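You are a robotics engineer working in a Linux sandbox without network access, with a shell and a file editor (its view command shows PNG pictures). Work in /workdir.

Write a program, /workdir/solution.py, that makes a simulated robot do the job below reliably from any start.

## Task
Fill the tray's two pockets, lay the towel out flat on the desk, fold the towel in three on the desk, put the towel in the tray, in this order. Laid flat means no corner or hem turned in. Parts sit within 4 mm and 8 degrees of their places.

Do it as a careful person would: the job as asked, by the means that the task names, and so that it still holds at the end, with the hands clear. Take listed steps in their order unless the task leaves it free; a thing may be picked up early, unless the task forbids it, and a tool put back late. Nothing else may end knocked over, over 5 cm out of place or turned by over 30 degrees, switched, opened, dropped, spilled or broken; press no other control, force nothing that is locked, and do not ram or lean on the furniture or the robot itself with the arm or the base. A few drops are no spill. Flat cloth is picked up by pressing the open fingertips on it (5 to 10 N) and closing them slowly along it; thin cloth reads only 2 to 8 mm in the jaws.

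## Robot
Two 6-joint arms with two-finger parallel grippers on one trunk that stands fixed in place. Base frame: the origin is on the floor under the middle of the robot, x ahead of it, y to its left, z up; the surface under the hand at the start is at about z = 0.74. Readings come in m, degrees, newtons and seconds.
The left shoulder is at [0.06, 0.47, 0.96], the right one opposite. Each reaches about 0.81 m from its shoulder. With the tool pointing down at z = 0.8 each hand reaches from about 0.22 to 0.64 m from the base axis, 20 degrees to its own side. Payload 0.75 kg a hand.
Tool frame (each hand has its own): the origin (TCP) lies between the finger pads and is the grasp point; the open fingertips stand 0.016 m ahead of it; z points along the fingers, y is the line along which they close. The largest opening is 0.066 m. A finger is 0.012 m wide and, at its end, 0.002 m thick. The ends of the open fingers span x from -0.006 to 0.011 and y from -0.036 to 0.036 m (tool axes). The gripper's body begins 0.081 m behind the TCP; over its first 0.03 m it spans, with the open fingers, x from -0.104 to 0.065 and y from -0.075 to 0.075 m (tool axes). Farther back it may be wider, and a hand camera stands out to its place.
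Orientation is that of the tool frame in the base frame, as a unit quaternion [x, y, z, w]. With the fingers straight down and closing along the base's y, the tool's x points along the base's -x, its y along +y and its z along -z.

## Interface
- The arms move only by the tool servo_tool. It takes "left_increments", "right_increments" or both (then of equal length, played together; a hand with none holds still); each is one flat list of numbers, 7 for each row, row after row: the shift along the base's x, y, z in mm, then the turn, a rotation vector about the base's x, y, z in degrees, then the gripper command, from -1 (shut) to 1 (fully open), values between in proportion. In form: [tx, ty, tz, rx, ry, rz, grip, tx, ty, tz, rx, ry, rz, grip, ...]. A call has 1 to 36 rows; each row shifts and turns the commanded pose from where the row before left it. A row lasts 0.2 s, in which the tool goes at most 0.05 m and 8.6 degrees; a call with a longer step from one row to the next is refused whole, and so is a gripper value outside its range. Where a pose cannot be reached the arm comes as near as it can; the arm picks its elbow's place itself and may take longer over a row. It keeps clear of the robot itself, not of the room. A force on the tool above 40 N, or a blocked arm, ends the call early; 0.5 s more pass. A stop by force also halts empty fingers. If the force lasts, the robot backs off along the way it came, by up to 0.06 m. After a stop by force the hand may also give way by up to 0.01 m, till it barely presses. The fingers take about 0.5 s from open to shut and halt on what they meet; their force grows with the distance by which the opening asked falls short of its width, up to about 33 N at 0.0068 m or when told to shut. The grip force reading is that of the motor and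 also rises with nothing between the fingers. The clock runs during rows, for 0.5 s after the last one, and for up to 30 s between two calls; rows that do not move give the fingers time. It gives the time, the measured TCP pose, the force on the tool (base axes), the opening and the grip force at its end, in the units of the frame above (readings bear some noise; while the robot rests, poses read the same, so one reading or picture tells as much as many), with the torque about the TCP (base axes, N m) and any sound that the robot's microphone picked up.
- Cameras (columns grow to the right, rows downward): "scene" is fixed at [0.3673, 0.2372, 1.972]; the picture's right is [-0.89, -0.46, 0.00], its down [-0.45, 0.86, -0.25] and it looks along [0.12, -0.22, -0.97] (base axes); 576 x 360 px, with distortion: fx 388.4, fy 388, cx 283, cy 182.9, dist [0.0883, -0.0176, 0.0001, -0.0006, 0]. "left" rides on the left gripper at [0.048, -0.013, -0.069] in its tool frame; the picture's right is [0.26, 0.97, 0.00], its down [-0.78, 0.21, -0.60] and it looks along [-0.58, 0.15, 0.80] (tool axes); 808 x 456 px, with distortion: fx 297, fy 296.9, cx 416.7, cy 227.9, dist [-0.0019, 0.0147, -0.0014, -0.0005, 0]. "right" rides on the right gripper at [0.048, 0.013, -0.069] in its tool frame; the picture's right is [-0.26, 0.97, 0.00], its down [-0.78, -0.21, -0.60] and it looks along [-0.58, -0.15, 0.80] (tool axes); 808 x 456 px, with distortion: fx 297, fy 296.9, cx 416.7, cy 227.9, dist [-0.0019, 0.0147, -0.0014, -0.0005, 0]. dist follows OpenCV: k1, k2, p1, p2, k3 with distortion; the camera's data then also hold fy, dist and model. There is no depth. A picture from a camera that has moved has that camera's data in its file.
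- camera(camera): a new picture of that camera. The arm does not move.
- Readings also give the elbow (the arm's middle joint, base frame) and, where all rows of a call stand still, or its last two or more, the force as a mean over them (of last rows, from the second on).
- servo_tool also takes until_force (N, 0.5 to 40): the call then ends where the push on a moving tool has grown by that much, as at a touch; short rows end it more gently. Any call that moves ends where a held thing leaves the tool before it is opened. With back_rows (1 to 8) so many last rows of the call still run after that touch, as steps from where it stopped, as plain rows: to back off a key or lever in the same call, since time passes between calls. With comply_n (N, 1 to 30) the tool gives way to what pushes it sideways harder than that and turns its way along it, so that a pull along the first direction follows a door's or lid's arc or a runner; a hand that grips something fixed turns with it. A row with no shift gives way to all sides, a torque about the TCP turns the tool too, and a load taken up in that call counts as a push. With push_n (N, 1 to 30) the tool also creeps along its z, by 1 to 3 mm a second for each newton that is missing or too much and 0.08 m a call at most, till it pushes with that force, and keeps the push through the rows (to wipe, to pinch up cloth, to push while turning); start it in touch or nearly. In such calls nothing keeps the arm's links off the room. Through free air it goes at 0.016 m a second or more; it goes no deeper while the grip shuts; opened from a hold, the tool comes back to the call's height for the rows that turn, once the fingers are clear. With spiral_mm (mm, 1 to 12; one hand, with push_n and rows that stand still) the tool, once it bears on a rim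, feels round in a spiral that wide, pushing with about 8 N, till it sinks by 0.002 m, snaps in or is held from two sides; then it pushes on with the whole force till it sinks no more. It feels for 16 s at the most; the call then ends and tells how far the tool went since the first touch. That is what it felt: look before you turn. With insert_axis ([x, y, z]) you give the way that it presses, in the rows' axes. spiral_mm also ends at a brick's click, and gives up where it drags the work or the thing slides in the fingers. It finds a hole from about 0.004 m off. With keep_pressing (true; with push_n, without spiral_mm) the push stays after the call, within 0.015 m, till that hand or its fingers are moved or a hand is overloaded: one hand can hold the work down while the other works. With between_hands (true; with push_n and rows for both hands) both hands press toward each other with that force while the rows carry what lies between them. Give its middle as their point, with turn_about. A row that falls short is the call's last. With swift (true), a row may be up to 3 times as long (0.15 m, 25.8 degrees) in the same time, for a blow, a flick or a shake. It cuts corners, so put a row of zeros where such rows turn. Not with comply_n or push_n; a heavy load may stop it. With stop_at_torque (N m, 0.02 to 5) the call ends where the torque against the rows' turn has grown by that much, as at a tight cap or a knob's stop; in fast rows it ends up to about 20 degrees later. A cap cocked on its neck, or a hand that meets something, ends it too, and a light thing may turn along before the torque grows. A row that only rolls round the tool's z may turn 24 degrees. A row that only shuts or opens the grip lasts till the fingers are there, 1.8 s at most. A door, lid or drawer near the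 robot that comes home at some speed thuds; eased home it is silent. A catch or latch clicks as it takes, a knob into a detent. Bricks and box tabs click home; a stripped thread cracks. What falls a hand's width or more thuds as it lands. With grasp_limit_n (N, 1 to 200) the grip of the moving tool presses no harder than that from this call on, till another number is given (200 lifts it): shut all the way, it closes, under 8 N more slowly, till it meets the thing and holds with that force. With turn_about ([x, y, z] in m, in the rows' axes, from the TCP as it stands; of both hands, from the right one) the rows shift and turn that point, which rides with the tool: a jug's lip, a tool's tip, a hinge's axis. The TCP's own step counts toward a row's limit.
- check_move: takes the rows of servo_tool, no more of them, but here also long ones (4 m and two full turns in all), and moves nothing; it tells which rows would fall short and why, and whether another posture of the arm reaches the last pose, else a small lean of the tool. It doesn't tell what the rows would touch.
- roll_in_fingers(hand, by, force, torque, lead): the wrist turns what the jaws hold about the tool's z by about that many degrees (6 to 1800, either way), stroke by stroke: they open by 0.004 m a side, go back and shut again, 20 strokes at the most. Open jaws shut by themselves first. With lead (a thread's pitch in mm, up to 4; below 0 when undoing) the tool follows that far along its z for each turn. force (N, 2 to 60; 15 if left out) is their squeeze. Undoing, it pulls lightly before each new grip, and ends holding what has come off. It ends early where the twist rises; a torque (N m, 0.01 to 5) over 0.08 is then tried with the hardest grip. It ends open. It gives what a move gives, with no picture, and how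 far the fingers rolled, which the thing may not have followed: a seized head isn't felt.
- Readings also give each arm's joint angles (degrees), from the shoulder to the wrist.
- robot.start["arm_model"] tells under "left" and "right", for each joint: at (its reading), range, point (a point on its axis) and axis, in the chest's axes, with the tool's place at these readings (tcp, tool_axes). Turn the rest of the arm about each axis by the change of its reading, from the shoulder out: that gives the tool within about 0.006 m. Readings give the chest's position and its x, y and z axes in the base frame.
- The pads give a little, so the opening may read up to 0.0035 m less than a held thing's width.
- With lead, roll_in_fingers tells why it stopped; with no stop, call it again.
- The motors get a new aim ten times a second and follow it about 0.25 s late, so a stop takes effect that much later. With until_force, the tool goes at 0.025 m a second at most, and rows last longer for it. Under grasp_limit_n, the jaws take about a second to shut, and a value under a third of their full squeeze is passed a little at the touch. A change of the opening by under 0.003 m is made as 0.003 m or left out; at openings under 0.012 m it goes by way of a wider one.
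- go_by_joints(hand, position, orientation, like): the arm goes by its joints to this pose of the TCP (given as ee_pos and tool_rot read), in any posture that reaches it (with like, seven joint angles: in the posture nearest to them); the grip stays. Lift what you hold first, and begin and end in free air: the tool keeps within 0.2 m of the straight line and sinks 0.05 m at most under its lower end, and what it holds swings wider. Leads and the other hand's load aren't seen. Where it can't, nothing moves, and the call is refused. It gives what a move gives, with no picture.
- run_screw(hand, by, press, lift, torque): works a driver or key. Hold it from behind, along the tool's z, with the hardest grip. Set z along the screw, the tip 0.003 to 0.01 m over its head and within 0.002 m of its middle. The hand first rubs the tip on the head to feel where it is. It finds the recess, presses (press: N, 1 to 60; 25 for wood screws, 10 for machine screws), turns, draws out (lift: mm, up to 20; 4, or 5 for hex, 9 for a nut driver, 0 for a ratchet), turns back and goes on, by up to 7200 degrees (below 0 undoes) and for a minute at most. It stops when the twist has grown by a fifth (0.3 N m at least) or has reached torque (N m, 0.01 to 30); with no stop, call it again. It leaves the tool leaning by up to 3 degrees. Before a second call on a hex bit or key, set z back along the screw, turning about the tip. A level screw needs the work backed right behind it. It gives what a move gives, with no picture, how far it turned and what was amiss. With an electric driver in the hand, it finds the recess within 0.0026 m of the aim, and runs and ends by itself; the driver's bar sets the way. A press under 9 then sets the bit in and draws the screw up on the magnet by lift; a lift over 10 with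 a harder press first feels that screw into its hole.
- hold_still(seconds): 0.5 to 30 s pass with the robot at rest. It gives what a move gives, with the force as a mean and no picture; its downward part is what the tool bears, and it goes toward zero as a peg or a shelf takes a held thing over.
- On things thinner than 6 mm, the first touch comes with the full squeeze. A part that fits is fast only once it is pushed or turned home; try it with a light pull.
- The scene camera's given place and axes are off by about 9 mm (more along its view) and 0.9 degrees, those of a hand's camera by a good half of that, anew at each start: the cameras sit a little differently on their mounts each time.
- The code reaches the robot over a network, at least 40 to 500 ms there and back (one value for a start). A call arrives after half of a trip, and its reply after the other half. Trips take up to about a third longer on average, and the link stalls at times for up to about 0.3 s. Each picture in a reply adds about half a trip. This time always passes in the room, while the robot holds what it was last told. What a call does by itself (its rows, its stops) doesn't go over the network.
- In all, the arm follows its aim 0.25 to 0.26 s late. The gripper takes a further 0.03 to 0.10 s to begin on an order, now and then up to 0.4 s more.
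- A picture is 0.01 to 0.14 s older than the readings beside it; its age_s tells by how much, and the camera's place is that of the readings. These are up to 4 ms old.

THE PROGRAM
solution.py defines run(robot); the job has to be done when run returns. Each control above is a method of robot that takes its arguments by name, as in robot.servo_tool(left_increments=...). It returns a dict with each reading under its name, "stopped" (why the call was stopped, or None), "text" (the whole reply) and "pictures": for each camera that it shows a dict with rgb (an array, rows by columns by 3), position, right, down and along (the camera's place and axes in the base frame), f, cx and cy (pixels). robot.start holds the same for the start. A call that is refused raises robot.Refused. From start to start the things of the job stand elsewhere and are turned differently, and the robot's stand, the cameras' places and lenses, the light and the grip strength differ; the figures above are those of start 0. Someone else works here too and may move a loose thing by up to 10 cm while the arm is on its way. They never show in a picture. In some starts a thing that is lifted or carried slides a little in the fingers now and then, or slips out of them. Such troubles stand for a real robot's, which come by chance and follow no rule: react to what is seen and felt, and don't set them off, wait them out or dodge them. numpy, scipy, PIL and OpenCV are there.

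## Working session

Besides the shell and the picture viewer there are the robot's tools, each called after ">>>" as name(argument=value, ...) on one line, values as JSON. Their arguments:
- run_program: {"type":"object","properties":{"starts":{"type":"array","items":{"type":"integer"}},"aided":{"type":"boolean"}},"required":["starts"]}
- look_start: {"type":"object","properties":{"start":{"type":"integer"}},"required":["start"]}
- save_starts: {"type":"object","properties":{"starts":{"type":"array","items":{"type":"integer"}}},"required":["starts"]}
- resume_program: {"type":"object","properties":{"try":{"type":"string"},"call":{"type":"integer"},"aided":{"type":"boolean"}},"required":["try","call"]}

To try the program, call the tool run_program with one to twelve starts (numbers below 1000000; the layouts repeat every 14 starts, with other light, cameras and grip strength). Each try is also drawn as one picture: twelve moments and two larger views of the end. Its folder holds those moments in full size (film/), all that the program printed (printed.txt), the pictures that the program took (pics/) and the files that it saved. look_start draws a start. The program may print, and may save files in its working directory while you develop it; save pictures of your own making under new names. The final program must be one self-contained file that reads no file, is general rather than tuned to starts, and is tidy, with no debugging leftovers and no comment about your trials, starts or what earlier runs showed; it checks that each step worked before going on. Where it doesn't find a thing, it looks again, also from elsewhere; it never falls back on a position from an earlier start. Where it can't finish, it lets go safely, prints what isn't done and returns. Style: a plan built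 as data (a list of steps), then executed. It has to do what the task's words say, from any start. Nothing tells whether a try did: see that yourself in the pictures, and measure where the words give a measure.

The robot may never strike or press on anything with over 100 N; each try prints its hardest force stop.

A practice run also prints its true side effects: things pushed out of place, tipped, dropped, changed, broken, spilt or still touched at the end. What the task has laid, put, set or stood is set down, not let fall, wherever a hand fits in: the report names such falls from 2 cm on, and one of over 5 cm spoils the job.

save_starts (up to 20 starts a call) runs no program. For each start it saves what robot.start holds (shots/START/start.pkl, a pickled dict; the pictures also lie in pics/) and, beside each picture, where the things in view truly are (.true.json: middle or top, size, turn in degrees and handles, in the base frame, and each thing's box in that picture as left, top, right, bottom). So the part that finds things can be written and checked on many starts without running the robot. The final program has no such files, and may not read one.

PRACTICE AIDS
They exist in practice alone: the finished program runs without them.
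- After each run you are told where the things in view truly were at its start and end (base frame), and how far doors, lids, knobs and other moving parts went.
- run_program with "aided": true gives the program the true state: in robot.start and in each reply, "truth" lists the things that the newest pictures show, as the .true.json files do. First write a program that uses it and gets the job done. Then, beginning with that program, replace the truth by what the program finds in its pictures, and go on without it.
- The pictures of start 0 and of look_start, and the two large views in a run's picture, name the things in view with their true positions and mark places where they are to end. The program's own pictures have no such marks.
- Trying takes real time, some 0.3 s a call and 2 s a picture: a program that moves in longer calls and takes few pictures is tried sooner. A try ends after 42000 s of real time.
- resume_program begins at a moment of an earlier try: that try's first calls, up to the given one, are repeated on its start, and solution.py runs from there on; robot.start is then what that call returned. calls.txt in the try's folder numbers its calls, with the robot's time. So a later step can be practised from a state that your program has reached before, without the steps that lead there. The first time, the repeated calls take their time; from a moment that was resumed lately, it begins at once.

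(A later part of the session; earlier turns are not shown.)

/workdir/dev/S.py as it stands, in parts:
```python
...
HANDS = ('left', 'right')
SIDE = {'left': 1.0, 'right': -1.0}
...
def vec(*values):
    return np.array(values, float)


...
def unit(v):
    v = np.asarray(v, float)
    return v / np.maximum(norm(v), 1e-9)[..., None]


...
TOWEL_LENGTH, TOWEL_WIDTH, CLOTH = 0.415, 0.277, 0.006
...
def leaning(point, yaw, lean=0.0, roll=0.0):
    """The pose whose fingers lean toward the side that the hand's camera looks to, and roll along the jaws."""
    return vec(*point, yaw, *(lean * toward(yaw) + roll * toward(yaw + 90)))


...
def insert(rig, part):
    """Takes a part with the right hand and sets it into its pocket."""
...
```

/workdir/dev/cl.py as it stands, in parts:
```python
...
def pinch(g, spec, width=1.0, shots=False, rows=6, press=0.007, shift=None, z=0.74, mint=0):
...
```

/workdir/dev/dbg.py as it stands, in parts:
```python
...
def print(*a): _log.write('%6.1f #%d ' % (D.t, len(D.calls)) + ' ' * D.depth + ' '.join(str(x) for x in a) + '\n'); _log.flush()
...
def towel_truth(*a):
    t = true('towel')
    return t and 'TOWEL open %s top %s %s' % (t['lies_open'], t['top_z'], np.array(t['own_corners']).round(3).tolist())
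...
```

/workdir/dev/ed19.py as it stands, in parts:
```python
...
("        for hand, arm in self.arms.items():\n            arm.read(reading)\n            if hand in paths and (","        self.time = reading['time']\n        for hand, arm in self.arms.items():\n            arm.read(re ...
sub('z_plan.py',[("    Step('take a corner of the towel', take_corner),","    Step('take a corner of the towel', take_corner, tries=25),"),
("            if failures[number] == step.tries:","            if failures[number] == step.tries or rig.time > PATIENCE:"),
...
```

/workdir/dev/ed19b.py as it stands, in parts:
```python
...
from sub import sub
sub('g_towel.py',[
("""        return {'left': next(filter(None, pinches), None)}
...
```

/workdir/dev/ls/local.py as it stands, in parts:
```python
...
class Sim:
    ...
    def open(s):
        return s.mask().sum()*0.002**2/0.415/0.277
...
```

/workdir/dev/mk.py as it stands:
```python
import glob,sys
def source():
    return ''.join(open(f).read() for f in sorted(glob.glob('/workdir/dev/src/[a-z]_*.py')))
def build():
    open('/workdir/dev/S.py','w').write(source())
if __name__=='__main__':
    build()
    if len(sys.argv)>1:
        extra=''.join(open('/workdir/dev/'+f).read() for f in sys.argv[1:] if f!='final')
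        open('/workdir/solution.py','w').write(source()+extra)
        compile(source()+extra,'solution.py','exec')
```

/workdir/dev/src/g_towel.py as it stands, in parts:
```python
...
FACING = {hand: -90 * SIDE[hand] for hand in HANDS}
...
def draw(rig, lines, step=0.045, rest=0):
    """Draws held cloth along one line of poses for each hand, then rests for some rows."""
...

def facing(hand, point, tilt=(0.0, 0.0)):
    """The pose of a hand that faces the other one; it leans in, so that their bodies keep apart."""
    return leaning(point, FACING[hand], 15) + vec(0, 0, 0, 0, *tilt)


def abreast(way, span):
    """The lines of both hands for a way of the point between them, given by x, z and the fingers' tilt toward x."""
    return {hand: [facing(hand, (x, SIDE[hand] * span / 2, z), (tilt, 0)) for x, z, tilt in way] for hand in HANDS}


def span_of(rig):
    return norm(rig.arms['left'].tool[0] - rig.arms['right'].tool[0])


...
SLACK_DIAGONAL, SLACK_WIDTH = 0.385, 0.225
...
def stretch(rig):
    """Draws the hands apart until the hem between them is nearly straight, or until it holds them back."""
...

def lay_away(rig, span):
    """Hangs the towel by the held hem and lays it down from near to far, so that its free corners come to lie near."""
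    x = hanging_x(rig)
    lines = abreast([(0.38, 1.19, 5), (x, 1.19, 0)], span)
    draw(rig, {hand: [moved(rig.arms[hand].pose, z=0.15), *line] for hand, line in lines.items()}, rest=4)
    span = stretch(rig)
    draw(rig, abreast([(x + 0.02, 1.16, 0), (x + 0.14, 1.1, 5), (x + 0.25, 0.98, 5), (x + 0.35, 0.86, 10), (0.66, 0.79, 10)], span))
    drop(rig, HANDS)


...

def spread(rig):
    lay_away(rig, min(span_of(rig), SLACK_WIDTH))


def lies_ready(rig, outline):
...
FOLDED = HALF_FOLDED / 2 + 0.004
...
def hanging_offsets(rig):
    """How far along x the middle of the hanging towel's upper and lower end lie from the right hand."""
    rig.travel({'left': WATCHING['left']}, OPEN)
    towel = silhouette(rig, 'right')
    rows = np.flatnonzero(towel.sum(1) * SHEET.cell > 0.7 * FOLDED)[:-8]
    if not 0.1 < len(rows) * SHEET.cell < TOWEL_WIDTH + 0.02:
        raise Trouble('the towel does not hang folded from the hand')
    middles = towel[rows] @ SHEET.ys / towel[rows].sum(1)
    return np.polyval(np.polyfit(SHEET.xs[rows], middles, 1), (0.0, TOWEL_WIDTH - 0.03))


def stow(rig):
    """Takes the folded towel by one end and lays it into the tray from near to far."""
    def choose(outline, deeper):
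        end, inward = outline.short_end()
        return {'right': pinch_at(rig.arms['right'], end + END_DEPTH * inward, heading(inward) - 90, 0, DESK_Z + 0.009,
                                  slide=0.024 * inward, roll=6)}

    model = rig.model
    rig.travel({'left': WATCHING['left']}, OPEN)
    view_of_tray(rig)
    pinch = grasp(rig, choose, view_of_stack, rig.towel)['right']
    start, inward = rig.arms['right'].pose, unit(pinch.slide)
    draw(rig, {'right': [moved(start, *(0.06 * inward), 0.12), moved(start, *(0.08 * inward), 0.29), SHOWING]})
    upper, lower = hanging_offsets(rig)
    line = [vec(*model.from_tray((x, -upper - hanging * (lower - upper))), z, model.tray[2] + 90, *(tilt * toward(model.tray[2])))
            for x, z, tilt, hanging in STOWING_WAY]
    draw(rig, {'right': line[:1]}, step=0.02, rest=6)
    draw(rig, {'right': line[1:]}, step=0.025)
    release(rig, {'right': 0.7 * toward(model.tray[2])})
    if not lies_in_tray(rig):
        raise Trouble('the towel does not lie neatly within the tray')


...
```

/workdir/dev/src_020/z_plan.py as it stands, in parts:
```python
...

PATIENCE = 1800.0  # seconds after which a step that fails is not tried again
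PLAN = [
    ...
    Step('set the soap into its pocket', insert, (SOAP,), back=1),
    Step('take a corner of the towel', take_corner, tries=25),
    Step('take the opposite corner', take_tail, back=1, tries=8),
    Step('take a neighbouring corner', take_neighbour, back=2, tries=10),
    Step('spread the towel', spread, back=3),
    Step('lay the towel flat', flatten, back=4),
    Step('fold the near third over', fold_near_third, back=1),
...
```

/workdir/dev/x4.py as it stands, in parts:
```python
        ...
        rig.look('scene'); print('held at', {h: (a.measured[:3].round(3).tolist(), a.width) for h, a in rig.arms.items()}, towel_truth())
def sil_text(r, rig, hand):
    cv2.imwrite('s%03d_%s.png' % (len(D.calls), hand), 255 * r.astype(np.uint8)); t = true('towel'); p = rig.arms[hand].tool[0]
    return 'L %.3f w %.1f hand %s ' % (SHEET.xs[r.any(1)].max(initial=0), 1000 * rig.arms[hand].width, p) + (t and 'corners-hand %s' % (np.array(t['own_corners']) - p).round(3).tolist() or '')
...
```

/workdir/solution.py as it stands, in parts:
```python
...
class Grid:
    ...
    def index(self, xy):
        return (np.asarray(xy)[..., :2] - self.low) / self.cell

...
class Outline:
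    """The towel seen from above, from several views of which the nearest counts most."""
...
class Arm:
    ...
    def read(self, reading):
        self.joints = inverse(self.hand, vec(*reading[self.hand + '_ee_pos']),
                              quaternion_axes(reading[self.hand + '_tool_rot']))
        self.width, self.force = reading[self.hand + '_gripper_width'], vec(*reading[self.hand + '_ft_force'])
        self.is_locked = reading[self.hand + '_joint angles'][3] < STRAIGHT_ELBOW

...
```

View /workdir/dev/v.png

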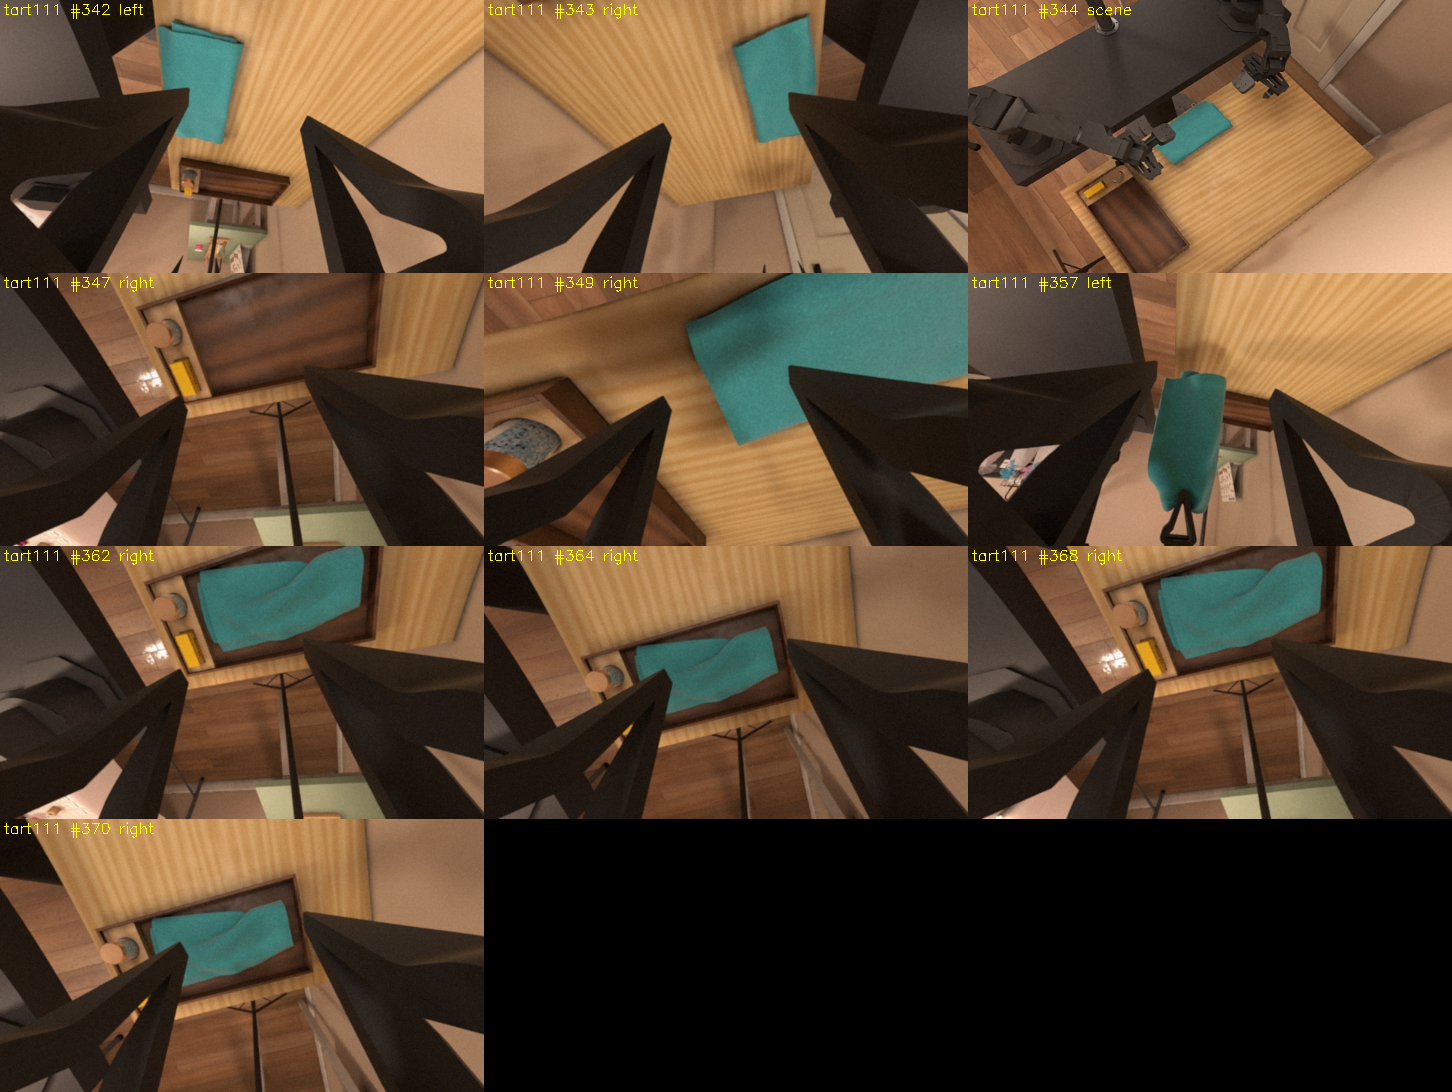

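```bash
cd /workdir && python3 - <<'E'
import sys; sys.path.insert(0,'dev'); from sub import sub
sub('g_towel.py',[
('''def facing(hand, point, tilt=(0.0, 0.0)):
    """The pose of a hand that faces the other one; it leans in, so that their bodies keep apart."""
    return leaning(point, FACING[hand], 15) + vec(0, 0, 0, 0, *tilt)


def abreast(way, span):
''','''def facing(hand, point, tilt=(0.0, 0.0), twist=0.0):
    """The pose of a hand that faces the other one, but for a twist; it leans in, so that their bodies keep apart."""
    return leaning(point, FACING[hand], 15) + vec(0, 0, 0, twist, *tilt)


def abreast(way, span, twists=(0.0, 0.0)):
'''),
('''    return {hand: [facing(hand, (x, SIDE[hand] * span / 2, z), (tilt, 0)) for x, z, tilt in way] for hand in HANDS}
''','''    return {hand: [facing(hand, (x, SIDE[hand] * span / 2, z), (tilt, 0), twist) for x, z, tilt in way]
            for hand, twist in zip(HANDS, twists)}
'''),
('def lay_away(rig, span):','def lay_away(rig, span, twists=(0.0, 0.0)):'),
("lines = abreast([(0.38, 1.19, 5), (x, 1.19, 0)], span)","lines = abreast([(0.38, 1.19, 5), (x, 1.19, 0)], span, twists)"),
('''    span = stretch(rig)
    draw(rig, abreast([(x + 0.02, 1.16, 0), (x + 0.14, 1.1, 5), (x + 0.25, 0.98, 5), (x + 0.35, 0.86, 10), (0.66, 0.79, 10)], span))
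''','''    way = [(x + 0.02, 1.16, 0), (x + 0.14, 1.1, 5), (x + 0.25, 0.98, 5), (x + 0.35, 0.86, 10), (0.66, 0.79, 10)]
    draw(rig, abreast(way, stretch(rig), twists))
'''),
('''def spread(rig):
    lay_away(rig, min(span_of(rig), SLACK_WIDTH))
''','''def spread(rig):
    """Lays the towel out by two neighbouring tips, twisted half ahead, so that its sides curl neither under nor over."""
    lay_away(rig, min(span_of(rig), SLACK_WIDTH), [45 * SIDE[hand] - rig.skews[hand] for hand in HANDS])
'''),
("SHEET.cell > 0.7 * FOLDED)[:-8]","SHEET.cell > 0.55 * FOLDED)[:-8]"),
('''    start, inward = rig.arms['right'].pose, unit(pinch.slide)
''','''    start, inward, rig.hang = rig.arms['right'].pose, unit(pinch.slide), TOWEL_WIDTH
'''),
])
sub('z_plan.py',[("flatten, back=4)","flatten, back=4, tries=12)"),("PATIENCE = 1800.0","PATIENCE = 2400.0"),("take_corner, tries=25","take_corner, tries=30"),("take_neighbour, back=2, tries=10","take_neighbour, back=2, tries=12")])
E
grep -n "^HANDS" dev/src/*.py; python3 dev/mk.py dbg.py && python3 dev/mock2.py 0 2 4 2>&1 | grep -v "^ *[0-9.]* #" | cut -c1-200 | head -70
```

```text
dev/src/a_geometry.py:15:HANDS = ('left', 'right')
g ok 25 s, cpu 1.4
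g ok 15 s, cpu 0.9
g ok 24 s, cpu 1.4
g ok 14 s, cpu 0.1
 call 35 flatten/lay_toward/draw left {'limit': array([ 26.,  39.,  48.,  44.,  18., -97.])}
 call 35 flatten/lay_toward/draw right {'limit': array([ 26.,  39.,  48.,  44.,  18., -97.])}
g ok 26 s, cpu 2.1
g ok 18 s, cpu 1.5
g ok 14 s, cpu 0.8
g ok 2 s, cpu 0.4
g ok 42 s, cpu 1.1
g TROUBLE the towel hangs too short for that
g ok 18 s, cpu 0.1
g TROUBLE the towel hangs too short for that
g ok 18 s, cpu 0.0
g TROUBLE the towel hangs too short for that
g ok 18 s, cpu 0.1
g TROUBLE the towel hangs too short for that
g ok 18 s, cpu 0.1
g ok 25 s, cpu 1.6
g ok 35 s, cpu 1.0
g ok 16 s, cpu 0.8
g TROUBLE the towel offers no hold where one is needed
g ok 10 s, cpu 0.1
 call 31 flatten/lay_toward/draw left {'limit': array([ 26.,  39.,  48.,  44.,  18., -97.])}
 call 31 flatten/lay_toward/draw right {'limit': array([ 26.,  39.,  48.,  44.,  18., -97.])}
g ok 26 s, cpu 2.3
g ok 18 s, cpu 1.3
g ok 14 s, cpu 0.7
g TROUBLE the folds are askew
g ok 44 s, cpu 1.0
g TROUBLE the towel hangs too short for that
g ok 18 s, cpu 0.1
g TROUBLE the towel hangs too short for that
g ok 18 s, cpu 0.1
g TROUBLE the towel hangs too short for that
g ok 18 s, cpu 0.1
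g TROUBLE the towel hangs too short for that
g ok 18 s, cpu 0.1
g ok 26 s, cpu 2.3
g ok 24 s, cpu 1.3
g ok 16 s, cpu 0.9
g ok 23 s, cpu 1.2
g ok 14 s, cpu 0.1
 call 35 flatten/lay_toward/draw left {'limit': array([ 26.,  39.,  48.,  44.,  18., -97.])}
 call 35 flatten/lay_toward/draw right {'limit': array([ 26.,  39.,  48.,  44.,  18., -97.])}
g ok 26 s, cpu 2.1
g ok 18 s, cpu 1.7
g ok 14 s, cpu 0.7
g TROUBLE the folds are askew
g ok 44 s, cpu 1.0
g TROUBLE the towel hangs too short for that
g ok 18 s, cpu 0.1
g TROUBLE the towel hangs too short for that
g ok 18 s, cpu 0.1
g TROUBLE the towel hangs too short for that
g ok 18 s, cpu 0.1
g TROUBLE the towel hangs too short for that
g ok 18 s, cpu 0.1
g ok 26 s, cpu 1.9
```

```bash
cd /workdir && sed -e "s/^    do(take_neighbour,.*/    S.Outline.upper_flap=lambda s,y:'right'; do(take_neighbour,[(x,-y) for x,y in [(0.57,0.17),(0.36,0.06),(0.42,-0.03),(0.36,-0.13),(0.56,-0.23)]]); print(rig.skews, {h:a.pose for h,a in rig.arms.items()})\n    for sk in (-45,45):\n        P=dict(m.P); import copy; A={h:copy.copy(a) for h,a in rig.arms.items()}; q=dict(m.q); K=rig.skews; rig.skews=dict(left=sk,right=-sk); do(spread); m.P=P; m.q=q; rig.arms=A; rig.skews=K/" -e "/^    do(flatten,\[(0.34,-0.14)/,\$d" dev/mock2.py > dev/mock3.py && python3 dev/mock3.py 0 2 4 2>&1 | grep -v "^ *[0-9.]* #" | cut -c1-260 | head -70; cat dev/dbg.py | head -70
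```

```text
g ok 25 s, cpu 1.3
g ok 15 s, cpu 0.7
g ok 32 s, cpu 1.2
{'left': 20, 'right': 0} {'left': array([ 0.387, -0.053,  0.798, -4.666, 15.947, -1.302]), 'right': array([ 0.565, -0.128,  0.815, 90.   ,  0.   , 25.   ])}
g ok 14 s, cpu 0.1
g ok 14 s, cpu 0.1
g ok 14 s, cpu 0.1
g ok 35 s, cpu 1.1
g ok 16 s, cpu 0.7
g ok 30 s, cpu 1.0
{'left': 20, 'right': 0} {'left': array([ 0.388, -0.053,  0.798, -5.084, 15.937, -1.418]), 'right': array([ 0.565, -0.126,  0.815, 90.   ,  0.   , 25.   ])}
g ok 14 s, cpu 0.1
g ok 14 s, cpu 0.1
g ok 14 s, cpu 0.1
g ok 24 s, cpu 1.0
g ok 16 s, cpu 0.8
g ok 30 s, cpu 1.0
{'left': 20, 'right': 0} {'left': array([ 0.387, -0.053,  0.798, -4.325, 15.954, -1.207]), 'right': array([ 0.565, -0.126,  0.815, 90.   ,  0.   , 25.   ])}
g ok 14 s, cpu 0.1
g ok 14 s, cpu 0.1
g ok 14 s, cpu 0.1


# ======================= development wrapper (not part of the final program)
import pickle, traceback, time as _time, copy as _copy, os as _os
np.set_printoptions(precision=3, suppress=True, linewidth=200)
_log = open('log.txt', 'w')
class D: limit = 900; calls = []; views = []; truth = []; t = 0.0; depth = 0; rig = None; reading = None; stack = []
def print(*a): _log.write('%6.1f #%d ' % (D.t, len(D.calls)) + ' ' * D.depth + ' '.join(str(x) for x in a) + '\n'); _log.flush()
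class Recorder:
    def __init__(s, robot): s.robot = robot; s.start = robot.start; s.Refused = robot.Refused
    def call(s, name, kw):
        if D.t > D.limit: raise RuntimeError('time limit')
        try: r = getattr(s.robot, name)(**kw)
        except s.Refused as e: print('REFUSED', e); D.calls.append((name, kw, 'refused')); raise
        keep = {k: v for k, v in r.items() if k not in ('pictures', 'text')}
        keep['pictures'] = {n: {k: v for k, v in p.items() if k != 'rgb'} for n, p in r.get('pictures', {}).items()}
        D.calls.append((name, kw, keep)); D.t = r.get('time', D.t) or D.t
        if name == 'camera': D.truth = r.get('truth') or []
        else: D.reading = r
        if r.get('stopped'): print('STOPPED', r['stopped'])
        elif 'short' in r.get('text', ''): t = r['text']; i = t.find('short'); print('SHORT', t[max(i - 60, 0):i + 120].replace('\n', ' | '))
        return r
    def servo_tool(s, **kw): return s.call('servo_tool', kw)
    def camera(s, **kw): return s.call('camera', kw)
    def hold_still(s, **kw): return s.call('hold_still', kw)
    def go_by_joints(s, **kw): print('UNLOCK'); return s.call('go_by_joints', kw)
def true(name): return next((t for t in D.truth if name in t['name']), None)
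def brief(x):
    if isinstance(x, Part): return x.name
    if isinstance(x, View): return x.name
    if isinstance(x, (Rig, Outline)): return ''
    if isinstance(x, Placing): return 'P(%s tilt %.1f yaw %.1f sup %.2f)' % ((1000 * x.point).round(1), x.tilt, heading(x.axes[:, 0]), x.support)
    if isinstance(x, (tuple, list)): return '(' + ', '.join(brief(y) for y in x[:6]) + ')'
    if isinstance(x, dict): return '{' + ', '.join(brief(k) + ':' + brief(y) for k, y in x.items()) + '}'
    if isinstance(x, np.ndarray): return str(x) if x.size < 13 else 'arr'
    if isinstance(x, float): return '%.3f' % x
    return str(x).replace('\n', '')[:160]
def trace(name, after=None, enter=False):
    if name not in globals(): return
    f = globals()[name]
    def g(*a, **k):
        if enter: print('>', name, *map(brief, a))
        D.depth += 1; D.stack.append(name); t0 = _time.process_time()
        try: r = f(*a, **k)
        finally: D.depth -= 1; D.stack.pop()
        if not enter or r is not None or after: print('<', name, *([] if enter else map(brief, a)), '=', brief(r), after(r, *a) if after else '', '' if enter else '[%.1fs]' % (_time.process_time() - t0))
        return r
    globals()[name] = g
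    for st in PLAN:
        if st.action is f: st.action = g
def part_truth(r, rig, part, *a):
    t = true(part.name); T = true('gift tray')
    if t is None: return 'not in view'
    s = 'TRUE %s tilt %s yaw %s' % ((1000 * np.array(t['centre'])).round(), t['tilt'], t['yaw'])
    if T and t['centre'][1] < -0.2: s += ' pocket off %s' % (1000 * ((np.array(t['centre'][:2]) - T['centre'][:2]) @ turn(0, 0, T['yaw'] + 90)[:2, :2] - part.pocket)).round(1)
    return s
def tray_truth(r, rig, *a):
    T = true('gift tray'); return 'tray %s desk %s TRUE %s' % (rig.model.tray, rig.model.desk, T and (T['centre'], T['yaw']))
def towel_truth(*a):
    t = true('towel')
    return t and 'TOWEL open %s top %s %s' % (t['lies_open'], t['top_z'], np.array(t['own_corners']).round(3).tolist())
_look = Rig.look
def look(rig, name):
    v = _look(rig, name); m = rig.model
    D.views.append(dict(call=len(D.calls), name=name, width=v.width, state=m.state.copy(), cov=m.cov.astype(np.float32), gain=dict(m.gain), mount=m.mount, stack=list(D.stack),
                        arms={h: (a.pose.copy(), a.joints.copy(), a.jaw, a.width) for h, a in rig.arms.items()}, parts={p.name: (q.point, q.axes) for p, q in rig.parts.items()}))
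    return v
Rig.look = look
_settle = Rig.settle
def settle(rig, hand, pose, *a):
```

```bash
cd /workdir && python3 - <<'E'
s=open('dev/x4.py').read()
i=s.index('def sil_text')
open('dev/x5.py','w').write('''_uf = Outline.upper_flap
def upper_flap(s, y):
    r = _uf(s, y); print('UPPER', r, towel_truth()); return r
Outline.upper_flap = upper_flap
'''+s[i:])
E
python3 dev/mk.py dbg.py x5.py && python3 -c "import ast;ast.parse(open('solution.py').read())" && cp -r dev/src dev/src_021
```

```text
(no output)
```

>>> run_program(starts=[113,114,115,116,117,118,119,120,121,122,123,125], aided=true)

```text
start 113: the program ran to its end; ended at 360 s after 192 calls; force stops 0; side effects: none; picture: runs/021_start113/film.png
truly, at the start (base frame, m): bath salts jar middle [0.286, 0.282, 0.773], turned -143.0 degrees; wrapped soap middle [0.426, 0.446, 0.765], turned 98.0 degrees; towel middle [0.536, 0.324, 0.759], its own corners [[0.538, 0.388, 0.743], [0.437, 0.311, 0.743], [0.636, 0.196, 0.743], [0.548, 0.436, 0.765]], 30% lying open; desk top [0.499, 0.01, 0.74], turned -90.0 degrees; tray top [0.478, -0.335, 0.745], turned -90.0 degrees; gift tray middle [0.445, -0.335, 0.757], turned -90.0 degrees
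truly, at the end (base frame, m): bath salts jar middle [0.284, -0.287, 0.778], turned -173.0 degrees; wrapped soap middle [0.285, -0.373, 0.77], turned 90.0 degrees; towel middle [0.482, -0.33, 0.754], its own corners [[0.616, -0.274, 0.757], [0.346, -0.279, 0.757], [0.335, -0.407, 0.754], [0.61, -0.412, 0.753]], 38% lying open; desk top [0.499, 0.01, 0.74], turned -90.0 degrees; tray top [0.478, -0.335, 0.745], turned -90.0 degrees; gift tray middle [0.445, -0.335, 0.757], turned -90.0 degrees

start 114: the program ran to its end; ended at 464 s after 199 calls; force stops 0; side effects: none; picture: runs/021_start114/film.png
truly, at the start (base frame, m): bath salts jar middle [0.344, 0.301, 0.773], turned 113.0 degrees; wrapped soap middle [0.343, 0.421, 0.765], turned -51.0 degrees; towel middle [0.55, 0.367, 0.759], its own corners [[0.528, 0.442, 0.743], [0.452, 0.323, 0.743], [0.695, 0.299, 0.743], [0.498, 0.439, 0.76]], 31% lying open; desk top [0.499, 0.01, 0.74], turned -90.0 degrees; tray top [0.478, -0.335, 0.745], turned -90.0 degrees; gift tray middle [0.445, -0.335, 0.757], turned -90.0 degrees
truly, at the end (base frame, m): bath salts jar middle [0.283, -0.287, 0.778], turned 73.0 degrees; wrapped soap middle [0.284, -0.374, 0.77], turned -90.0 degrees; towel middle [0.49, -0.332, 0.755], its own corners [[0.619, -0.27, 0.759], [0.355, -0.284, 0.753], [0.345, -0.409, 0.751], [0.616, -0.404, 0.771]], 37% lying open; desk top [0.499, 0.01, 0.74], turned -90.0 degrees; tray top [0.478, -0.335, 0.745], turned -90.0 degrees; gift tray middle [0.445, -0.335, 0.757], turned -90.0 degrees

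start 115: the program ran to its end; ended at 901 s after 438 calls; force stops 0; side effects: gt towel is still touched; picture: runs/021_start115/film.png
truly, at the start (base frame, m): bath salts jar middle [0.403, 0.402, 0.773], turned -59.0 degrees; wrapped soap middle [0.3, 0.389, 0.765], turned -1.0 degrees; towel middle [0.549, 0.274, 0.759], its own corners [[0.556, 0.348, 0.743], [0.448, 0.266, 0.743], [0.645, 0.129, 0.743], [0.597, 0.386, 0.757]], 33% lying open; desk top [0.499, 0.01, 0.74], turned -90.0 degrees; tray top [0.478, -0.335, 0.745], turned -90.0 degrees; gift tray middle [0.445, -0.335, 0.757], turned -90.0 degrees
truly, at the end (base frame, m): bath salts jar middle [0.284, -0.287, 0.778], turned -123.0 degrees; wrapped soap middle [0.283, -0.374, 0.77], turned -90.0 degrees; towel middle [0.487, -0.008, 0.748], its own corners [[0.316, -0.136, 0.777], [0.316, 0.135, 0.774], [0.701, 0.12, 0.743], [0.68, -0.158, 0.746]], 92% lying open; desk top [0.499, 0.01, 0.74], turned -90.0 degrees; tray top [0.478, -0.335, 0.745], turned -90.0 degrees; gift tray middle [0.445, -0.335, 0.757], turned -90.0 degrees

start 116: the program ran to its end; ended at 558 s after 287 calls; force stops 0; side effects: none; picture: runs/021_start116/film.png
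truly, at the start (base frame, m): bath salts jar middle [0.334, 0.278, 0.773], turned 91.0 degrees; wrapped soap middle [0.284, 0.439, 0.765], turned 98.0 degrees; towel middle [0.552, 0.306, 0.76], its own corners [[0.519, 0.361, 0.743], [0.475, 0.242, 0.743], [0.687, 0.298, 0.743], [0.484, 0.371, 0.745]], 27% lying open; desk top [0.499, 0.01, 0.74], turned -90.0 degrees; tray top [0.478, -0.335, 0.745], turned -90.0 degrees; gift tray middle [0.445, -0.335, 0.757], turned -90.0 degrees
truly, at the end (base frame, m): bath salts jar middle [0.286, -0.286, 0.778], turned 53.0 degrees; wrapped soap middle [0.285, -0.373, 0.77], turned 90.0 degrees; towel middle [0.489, -0.335, 0.754], its own corners [[0.342, -0.408, 0.75], [0.617, -0.41, 0.766], [0.629, -0.283, 0.755], [0.36, -0.276, 0.759]], 37% lying open; desk top [0.499, 0.01, 0.74], turned -90.0 degrees; tray top [0.478, -0.335, 0.745], turned -90.0 degrees; gift tray middle [0.445, -0.335, 0.757], turned -90.0 degrees

start 117: the program ran to its end; ended at 391 s after 204 calls; force stops 0; side effects: none; picture: runs/021_start117/film.png
truly, at the start (base frame, m): bath salts jar middle [0.365, 0.287, 0.773], turned -162.0 degrees; wrapped soap middle [0.285, 0.41, 0.765], turned 167.0 degrees; towel middle [0.555, 0.273, 0.758], its own corners [[0.51, 0.347, 0.743], [0.471, 0.211, 0.743], [0.709, 0.23, 0.743], [0.507, 0.385, 0.756]], 32% lying open; desk top [0.499, 0.01, 0.74], turned -90.0 degrees; tray top [0.478, -0.335, 0.745], turned -90.0 degrees; gift tray middle [0.445, -0.335, 0.757], turned -90.0 degrees
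truly, at the end (base frame, m): bath salts jar middle [0.284, -0.286, 0.778], turned 158.0 degrees; wrapped soap middle [0.284, -0.374, 0.77], turned 90.0 degrees; towel middle [0.491, -0.329, 0.754], its own corners [[0.615, -0.408, 0.749], [0.346, -0.398, 0.748], [0.353, -0.265, 0.752], [0.629, -0.279, 0.759]], 37% lying open; desk top [0.499, 0.01, 0.74], turned -90.0 degrees; tray top [0.478, -0.335, 0.745], turned -90.0 degrees; gift tray middle [0.445, -0.335, 0.757], turned -90.0 degrees

start 118: the program ran to its end; ended at 374 s after 191 calls; force stops 0; side effects: none; picture: runs/021_start118/film.png
truly, at the start (base frame, m): bath salts jar middle [0.374, 0.338, 0.773], turned -149.0 degrees; wrapped soap middle [0.351, 0.402, 0.765], turned 5.0 degrees; towel middle [0.549, 0.338, 0.759], its own corners [[0.559, 0.406, 0.743], [0.448, 0.333, 0.743], [0.635, 0.191, 0.743], [0.592, 0.44, 0.753]], 32% lying open; desk top [0.499, 0.01, 0.74], turned -90.0 degrees; tray top [0.478, -0.335, 0.745], turned -90.0 degrees; gift tray middle [0.445, -0.335, 0.757], turned -90.0 degrees
truly, at the end (base frame, m): bath salts jar middle [0.285, -0.287, 0.778], turned 163.0 degrees; wrapped soap middle [0.284, -0.373, 0.77], turned -90.0 degrees; towel middle [0.486, -0.331, 0.755], its own corners [[0.62, -0.281, 0.757], [0.358, -0.262, 0.753], [0.344, -0.404, 0.748], [0.613, -0.403, 0.768]], 36% lying open; desk top [0.499, 0.01, 0.74], turned -90.0 degrees; tray top [0.478, -0.335, 0.745], turned -90.0 degrees; gift tray middle [0.445, -0.335, 0.757], turned -90.0 degrees

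start 119: the program ran to its end; ended at 329 s after 189 calls; force stops 0; side effects: none; picture: runs/021_start119/film.png
truly, at the start (base frame, m): bath salts jar middle [0.226, 0.287, 0.773], turned -133.0 degrees; wrapped soap middle [0.308, 0.324, 0.765], turned -34.0 degrees; towel middle [0.487, 0.305, 0.76], its own corners [[0.51, 0.372, 0.743], [0.387, 0.316, 0.743], [0.574, 0.177, 0.743], [0.484, 0.396, 0.76]], 29% lying open; desk top [0.449, 0.01, 0.74], turned -90.0 degrees; tray top [0.428, -0.335, 0.745], turned -90.0 degrees; gift tray middle [0.395, -0.335, 0.757], turned -90.0 degrees
truly, at the end (base frame, m): bath salts jar middle [0.234, -0.286, 0.778], turned 174.0 degrees; wrapped soap middle [0.234, -0.374, 0.77], turned -90.0 degrees; towel middle [0.426, -0.322, 0.756], its own corners [[0.555, -0.284, 0.751], [0.303, -0.278, 0.755], [0.291, -0.41, 0.75], [0.562, -0.392, 0.751]], 37% lying open; desk top [0.449, 0.01, 0.74], turned -90.0 degrees; tray top [0.428, -0.335, 0.745], turned -90.0 degrees; gift tray middle [0.395, -0.335, 0.757], turned -90.0 degrees

start 120: the program ran to its end; ended at 449 s after 217 calls; force stops 0; side effects: none; picture: runs/021_start120/film.png
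truly, at the start (base frame, m): bath salts jar middle [0.268, 0.32, 0.773], turned 138.0 degrees; wrapped soap middle [0.344, 0.433, 0.765], turned 58.0 degrees; towel middle [0.458, 0.356, 0.758], its own corners [[0.379, 0.374, 0.743], [0.361, 0.32, 0.744], [0.596, 0.259, 0.743], [0.465, 0.484, 0.743]], 33% lying open; desk top [0.449, 0.01, 0.74], turned -90.0 degrees; tray top [0.428, -0.335, 0.745], turned -90.0 degrees; gift tray middle [0.395, -0.335, 0.757], turned -90.0 degrees
truly, at the end (base frame, m): bath salts jar middle [0.235, -0.286, 0.778], turned 104.0 degrees; wrapped soap middle [0.233, -0.373, 0.77], turned -90.0 degrees; towel middle [0.434, -0.327, 0.754], its own corners [[0.573, -0.276, 0.76], [0.3, -0.273, 0.755], [0.289, -0.4, 0.761], [0.56, -0.41, 0.754]], 38% lying open; desk top [0.449, 0.01, 0.74], turned -90.0 degrees; tray top [0.428, -0.335, 0.745], turned -90.0 degrees; gift tray middle [0.395, -0.335, 0.757], turned -90.0 degrees

start 121: the program ran to its end; ended at 428 s after 224 calls; force stops 0; side effects: none; picture: runs/021_start121/film.png
truly, at the start (base frame, m): bath salts jar middle [0.301, 0.316, 0.773], turned -104.0 degrees; wrapped soap middle [0.394, 0.422, 0.765], turned 32.0 degrees; towel middle [0.533, 0.283, 0.76], its own corners [[0.529, 0.35, 0.743], [0.438, 0.253, 0.743], [0.641, 0.15, 0.743], [0.583, 0.395, 0.754]], 30% lying open; desk top [0.499, 0.01, 0.74], turned -90.0 degrees; tray top [0.478, -0.335, 0.745], turned -90.0 degrees; gift tray middle [0.445, -0.335, 0.757], turned -90.0 degrees
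truly, at the end (base frame, m): bath salts jar middle [0.284, -0.287, 0.778], turned -140.0 degrees; wrapped soap middle [0.283, -0.373, 0.77], turned -90.0 degrees; towel middle [0.49, -0.328, 0.755], its own corners [[0.344, -0.397, 0.751], [0.615, -0.412, 0.767], [0.626, -0.277, 0.759], [0.352, -0.265, 0.759]], 37% lying open; desk top [0.499, 0.01, 0.74], turned -90.0 degrees; tray top [0.478, -0.335, 0.745], turned -90.0 degrees; gift tray middle [0.445, -0.335, 0.757], turned -90.0 degrees

start 122: the program ran to its end; ended at 454 s after 209 calls; force stops 1, the hardest at 43 N; side effects: none; picture: runs/021_start122/film.png
truly, at the start (base frame, m): bath salts jar middle [0.319, 0.304, 0.773], turned -172.0 degrees; wrapped soap middle [0.308, 0.41, 0.765], turned 52.0 degrees; towel middle [0.553, 0.315, 0.76], its own corners [[0.515, 0.391, 0.743], [0.467, 0.261, 0.743], [0.699, 0.277, 0.744], [0.489, 0.382, 0.757]], 29% lying open; desk top [0.499, 0.01, 0.74], turned -90.0 degrees; tray top [0.478, -0.335, 0.745], turned -90.0 degrees; gift tray middle [0.445, -0.335, 0.757], turned -90.0 degrees
truly, at the end (base frame, m): bath salts jar middle [0.285, -0.288, 0.778], turned 150.0 degrees; wrapped soap middle [0.285, -0.374, 0.77], turned -90.0 degrees; towel middle [0.49, -0.326, 0.755], its own corners [[0.605, -0.268, 0.76], [0.35, -0.285, 0.755], [0.349, -0.399, 0.772], [0.617, -0.402, 0.753]], 37% lying open; desk top [0.499, 0.01, 0.74], turned -90.0 degrees; tray top [0.478, -0.335, 0.745], turned -90.0 degrees; gift tray middle [0.445, -0.335, 0.757], turned -90.0 degrees

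start 123: the program ran to its end; ended at 409 s after 197 calls; force stops 0; side effects: none; picture: runs/021_start123/film.png
truly, at the start (base frame, m): bath salts jar middle [0.365, 0.293, 0.773], turned -128.0 degrees; wrapped soap middle [0.313, 0.433, 0.765], turned -126.0 degrees; towel middle [0.551, 0.338, 0.759], its own corners [[0.571, 0.421, 0.743], [0.452, 0.333, 0.743], [0.64, 0.188, 0.743], [0.602, 0.444, 0.758]], 34% lying open; desk top [0.499, 0.01, 0.74], turned -90.0 degrees; tray top [0.478, -0.335, 0.745], turned -90.0 degrees; gift tray middle [0.445, -0.335, 0.757], turned -90.0 degrees
truly, at the end (base frame, m): bath salts jar middle [0.284, -0.285, 0.778], turned -164.0 degrees; wrapped soap middle [0.283, -0.372, 0.77], turned 90.0 degrees; towel middle [0.492, -0.334, 0.754], its own corners [[0.628, -0.273, 0.758], [0.353, -0.283, 0.756], [0.355, -0.426, 0.75], [0.627, -0.406, 0.754]], 38% lying open; desk top [0.499, 0.01, 0.74], turned -90.0 degrees; tray top [0.478, -0.335, 0.745], turned -90.0 degrees; gift tray middle [0.445, -0.335, 0.757], turned -90.0 degrees

start 125: the program ran to its end; ended at 539 s after 293 calls; force stops 0; side effects: none; picture: runs/021_start125/film.png
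truly, at the start (base frame, m): bath salts jar middle [0.398, 0.288, 0.773], turned 6.0 degrees; wrapped soap middle [0.343, 0.398, 0.765], turned 31.0 degrees; towel middle [0.648, 0.273, 0.759], its own corners [[0.644, 0.341, 0.743], [0.547, 0.255, 0.743], [0.753, 0.139, 0.743], [0.678, 0.385, 0.743]], 33% lying open; desk top [0.549, -0.04, 0.74], turned -90.0 degrees; tray top [0.528, -0.385, 0.745], turned -90.0 degrees
truly, at the end (base frame, m): bath salts jar middle [0.334, -0.336, 0.778], turned -23.0 degrees; wrapped soap middle [0.333, -0.423, 0.77], turned -90.0 degrees; towel middle [0.536, -0.38, 0.754], its own corners [[0.39, -0.452, 0.749], [0.661, -0.462, 0.767], [0.675, -0.329, 0.755], [0.402, -0.32, 0.757]], 36% lying open; desk top [0.549, -0.04, 0.74], turned -90.0 degrees; tray top [0.528, -0.385, 0.745], turned -90.0 degrees; gift tray middle [0.495, -0.385, 0.757], turned -90.0 degrees
```

```bash
cd /workdir; for s in 113 114 115 116 117 118 119 120 121 122 123 125; do echo "== $s"; grep -E "Could not|Done|Not done|STOPPED|> (take_corner|take_body|fetch|flatten|lay_away|lay_toward|fold_near|stow)|Error|UNLOCK|SHORT|UPPER" runs/021_start$s/log.txt | sed -E 's/ +/ /g; s/TOWEL.*//' | cut -c1-110 | awk '{printf "%s |", $0} END {print ""}' | cut -c1-2300; done
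```

```text
== 113
 147.2 #91 > take_corner  | 214.0 #118 UPPER left  | 235.8 #128 > lay_away 0.205 (45.000, -25.000) | 247.0 #131 > flatten  | 259.6 #140 > lay_toward 0.231 0.325 | 273.8 #147 > fold_near_third  | 311.4 #172 > stow  | 359.9 #192 Done. |
== 114
 193.1 #98 > take_corner  | 276.5 #124 UPPER left  | 305.8 #135 > lay_away 0.207 (25.000, -30.000) | 318.1 #138 > flatten  | 334.4 #147 > lay_toward 0.235 0.325 | 350.1 #154 > fold_near_third  | 400.0 #179 > stow  | 463.5 #199 Done. |
== 115
 151.0 #96 > take_corner  | 212.6 #121 UPPER left  | 239.7 #131 > lay_away 0.184 (45.000, -45.000) | 250.8 #134 > flatten  | 253.7 #138 Could not lay the towel flat: the towel does not lie flat. | 256.6 #140 > take_corner  | 261.6 #145 > fetch  | 265.3 #146 > take_body right [ 0.61 -0.033] | 333.1 #172 Could not take a corner of the towel: the towel hangs too short for that. | 351.6 #180 > take_corner  | 409.5 #205 UPPER right  | 439.5 #217 > lay_away 0.172 (15.000, -45.000) | 450.9 #220 > flatten  | 463.1 #229 > lay_away 0.179 | 486.1 #242 > lay_away 0.224 | 507.5 #254 > lay_toward 0.237 0.325 | 532.1 #266 > lay_away 0.235 | 544.2 #273 > fold_near_third  | 583.9 #299 > stow  | 627.7 #318 Could not lay the towel into the tray: the towel does not lie neatly within the tray. | 634.0 #324 Could not see that the towel is folded in three: the folds are askew. | 636.6 #326 > take_corner  | 646.4 #331 > fetch  | 650.0 #332 > take_body right [ 0.466 -0.338] | 714.3 #358 Could not take a corner of the towel: the towel hangs too short for that. | 732.7 #366 > take_corner  | 766.0 #379 Could not take a corner of the towel: the towel hangs too short for that. | 784.4 #387 > take_corner  | 844.2 #413 UPPER left  | 866.7 #423 > lay_away 0.198 (45.000, -45.000) | 877.9 #426 > flatten  | 891.7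 #436 > lay_toward 0.237 0.325 | if D.t > D.limit: raise RuntimeError('time limit') |RuntimeError: time limit |
== 116
 149.9 #94 > take_corner  | 209.7 #119 UPPER left  | 231.9 #129 > lay_away 0.185 (45.000, -20.000) | 243.5 #132 > flatten  | 246.4 #136 Could not lay the towel flat: the towel offers no hold where one is needed. | 249.8 #138 > take_corner  | 306.2 #163 UPPER right  | 331.9 #175 > lay_away 0.171 (5.000, -45.000) | 343.2 #178 > flatten  | 346.1 #182 Could not lay the towel flat: the towel offers no hold where one is needed. | 349.5 #184 > take_corner  | 405.9 #209 UPPER left  | 425.8 #220 > lay_away 0.210 (45.000, -45.000) | 435.7 #223 > flatten  | 450.3 #233 > lay_toward 0.234 0.325 | 465.2 #240 > fold_near_third  | 506.0 #266 > stow  | 558.1 #287 Done. |
== 117
 145.9 #89 > take_corner  | 206.7 #114 UPPER left  | 230.8 #124 > lay_away 0.209 (65.000, -80.000) | 242.0 #127 > flatten  | 257.5 #138 > lay_away 0.208 | 280.2 #150 > lay_toward 0.231 0.325 | 294.8 #157 > fold_near_third  | 334.5 #183 > stow  | 390.7 #204 Done. |
== 118
 153.4 #91 > take_corner  | 217.3 #116 UPPER left  | 240.5 #126 > lay_away 0.185 (45.000, -35.000) | 252.0 #129 > flatten  | 265.9 #138 > lay_toward 0.232 0.325 | 280.5 #145 > fold_near_third  | 322.5 #171 > stow  | 373.5 #191 Done. |
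== 119
 130.8 #88 > take_corner  | 192.6 #114 UPPER left  | 209.4 #124 > lay_away 0.202 (45.000, -20.000) | 220.3 #127 > flatten  | 232.5 #137 > lay_toward 0.233 0.325 | 246.4 #144 > fold_near_third  | 282.2 #169 > stow  | 328.6 #189 Done. |
== 120
 128.8 #74 STOPPED stopped in row 6 (left hand): the held thing left the tool; the commanded pose is now the m | 128.8 #74 Could not bring the soap to the right hand: stopped in row 6 (left hand): the held thing left the t | 203.9 #114 > take_corner  | 279.6 #140 UPPER left  | 301.1 #150 > lay_away 0.195 (35.000, -10.000) | 317.7 #153 > flatten  | 332.3 #162 > lay_toward 0.233 0.325 | 347.5 #169 > fold_near_third  | 393.0 #196 > stow  | 448.6 #217 Done. |
== 121
 141.3 #91 > take_corner  | 185.0 #105 Could not take a corner of the towel: the towel hangs too short for that. | 202.8 #113 > take_corner  | 275.1 #147 UPPER right  | 299.2 #159 > lay_away 0.214 (35.000, -45.000) | 310.5 #162 > flatten  | 322.0 #171 > lay_toward 0.239 0.325 | 336.4 #178 > fold_near_third  | 374.7 #204 > stow  | 427.8 #224 Done. |
== 122
 194.6 #98 > take_corner  | 257.9 #123 UPPER left  | 280.4 #133 > lay_away 0.193 (60.000, -30.000) | 292.8 #136 > flatten  | 309.5 #145 > lay_toward 0.231 0.325 | 325.2 #152 > fold_near_third  | 337.3 #157 STOPPED stopped in row 4 (left hand): the force on the tool passed its limit at 43 N (the readings | 393.0 #188 > stow  | 453.8 #209 Done. |
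== 123
 173.7 #97 > take_corner  | 245.2 #122 UPPER left  | 266.9 #132 > lay_away 0.194 (45.000, -30.000) | 278.9 #135 > flatten  | 294.1 #144 > lay_toward 0.231 0.325 | 309.1 #151 > fold_near_third  | 354.6 #177 > stow  | 409.2 #197 Done. |
== 125
 149.2 #95 > take_corner  | 176.2 #107 Could not take a corner of the towel: the towel hangs too short for that. | 193.5 #115 > take_corner  | 255.8 #140 UPPER right  | 268.7 #147 Could not take a neighbouring corner: the towel offers no hold where one is needed. | 275.0 #152 > take_corner  | 324.5 #178 UPPER right  | 337.1 #185 Could not take a neighbouring corner: the towel offers no hold where one is needed. | 342.9 #190 > take_corner  | 392.1 #215 UPPER right  | 416.5 #227 > lay_away 0.207 (35.000, -45.000) | 427.3 #230 > flatten  | 439.2 #239 > lay_toward 0.234 0.325 | 453.8 #246 > fold_near_third  | 490.7 #272 > stow  | 539.1 #293 Done. |
```

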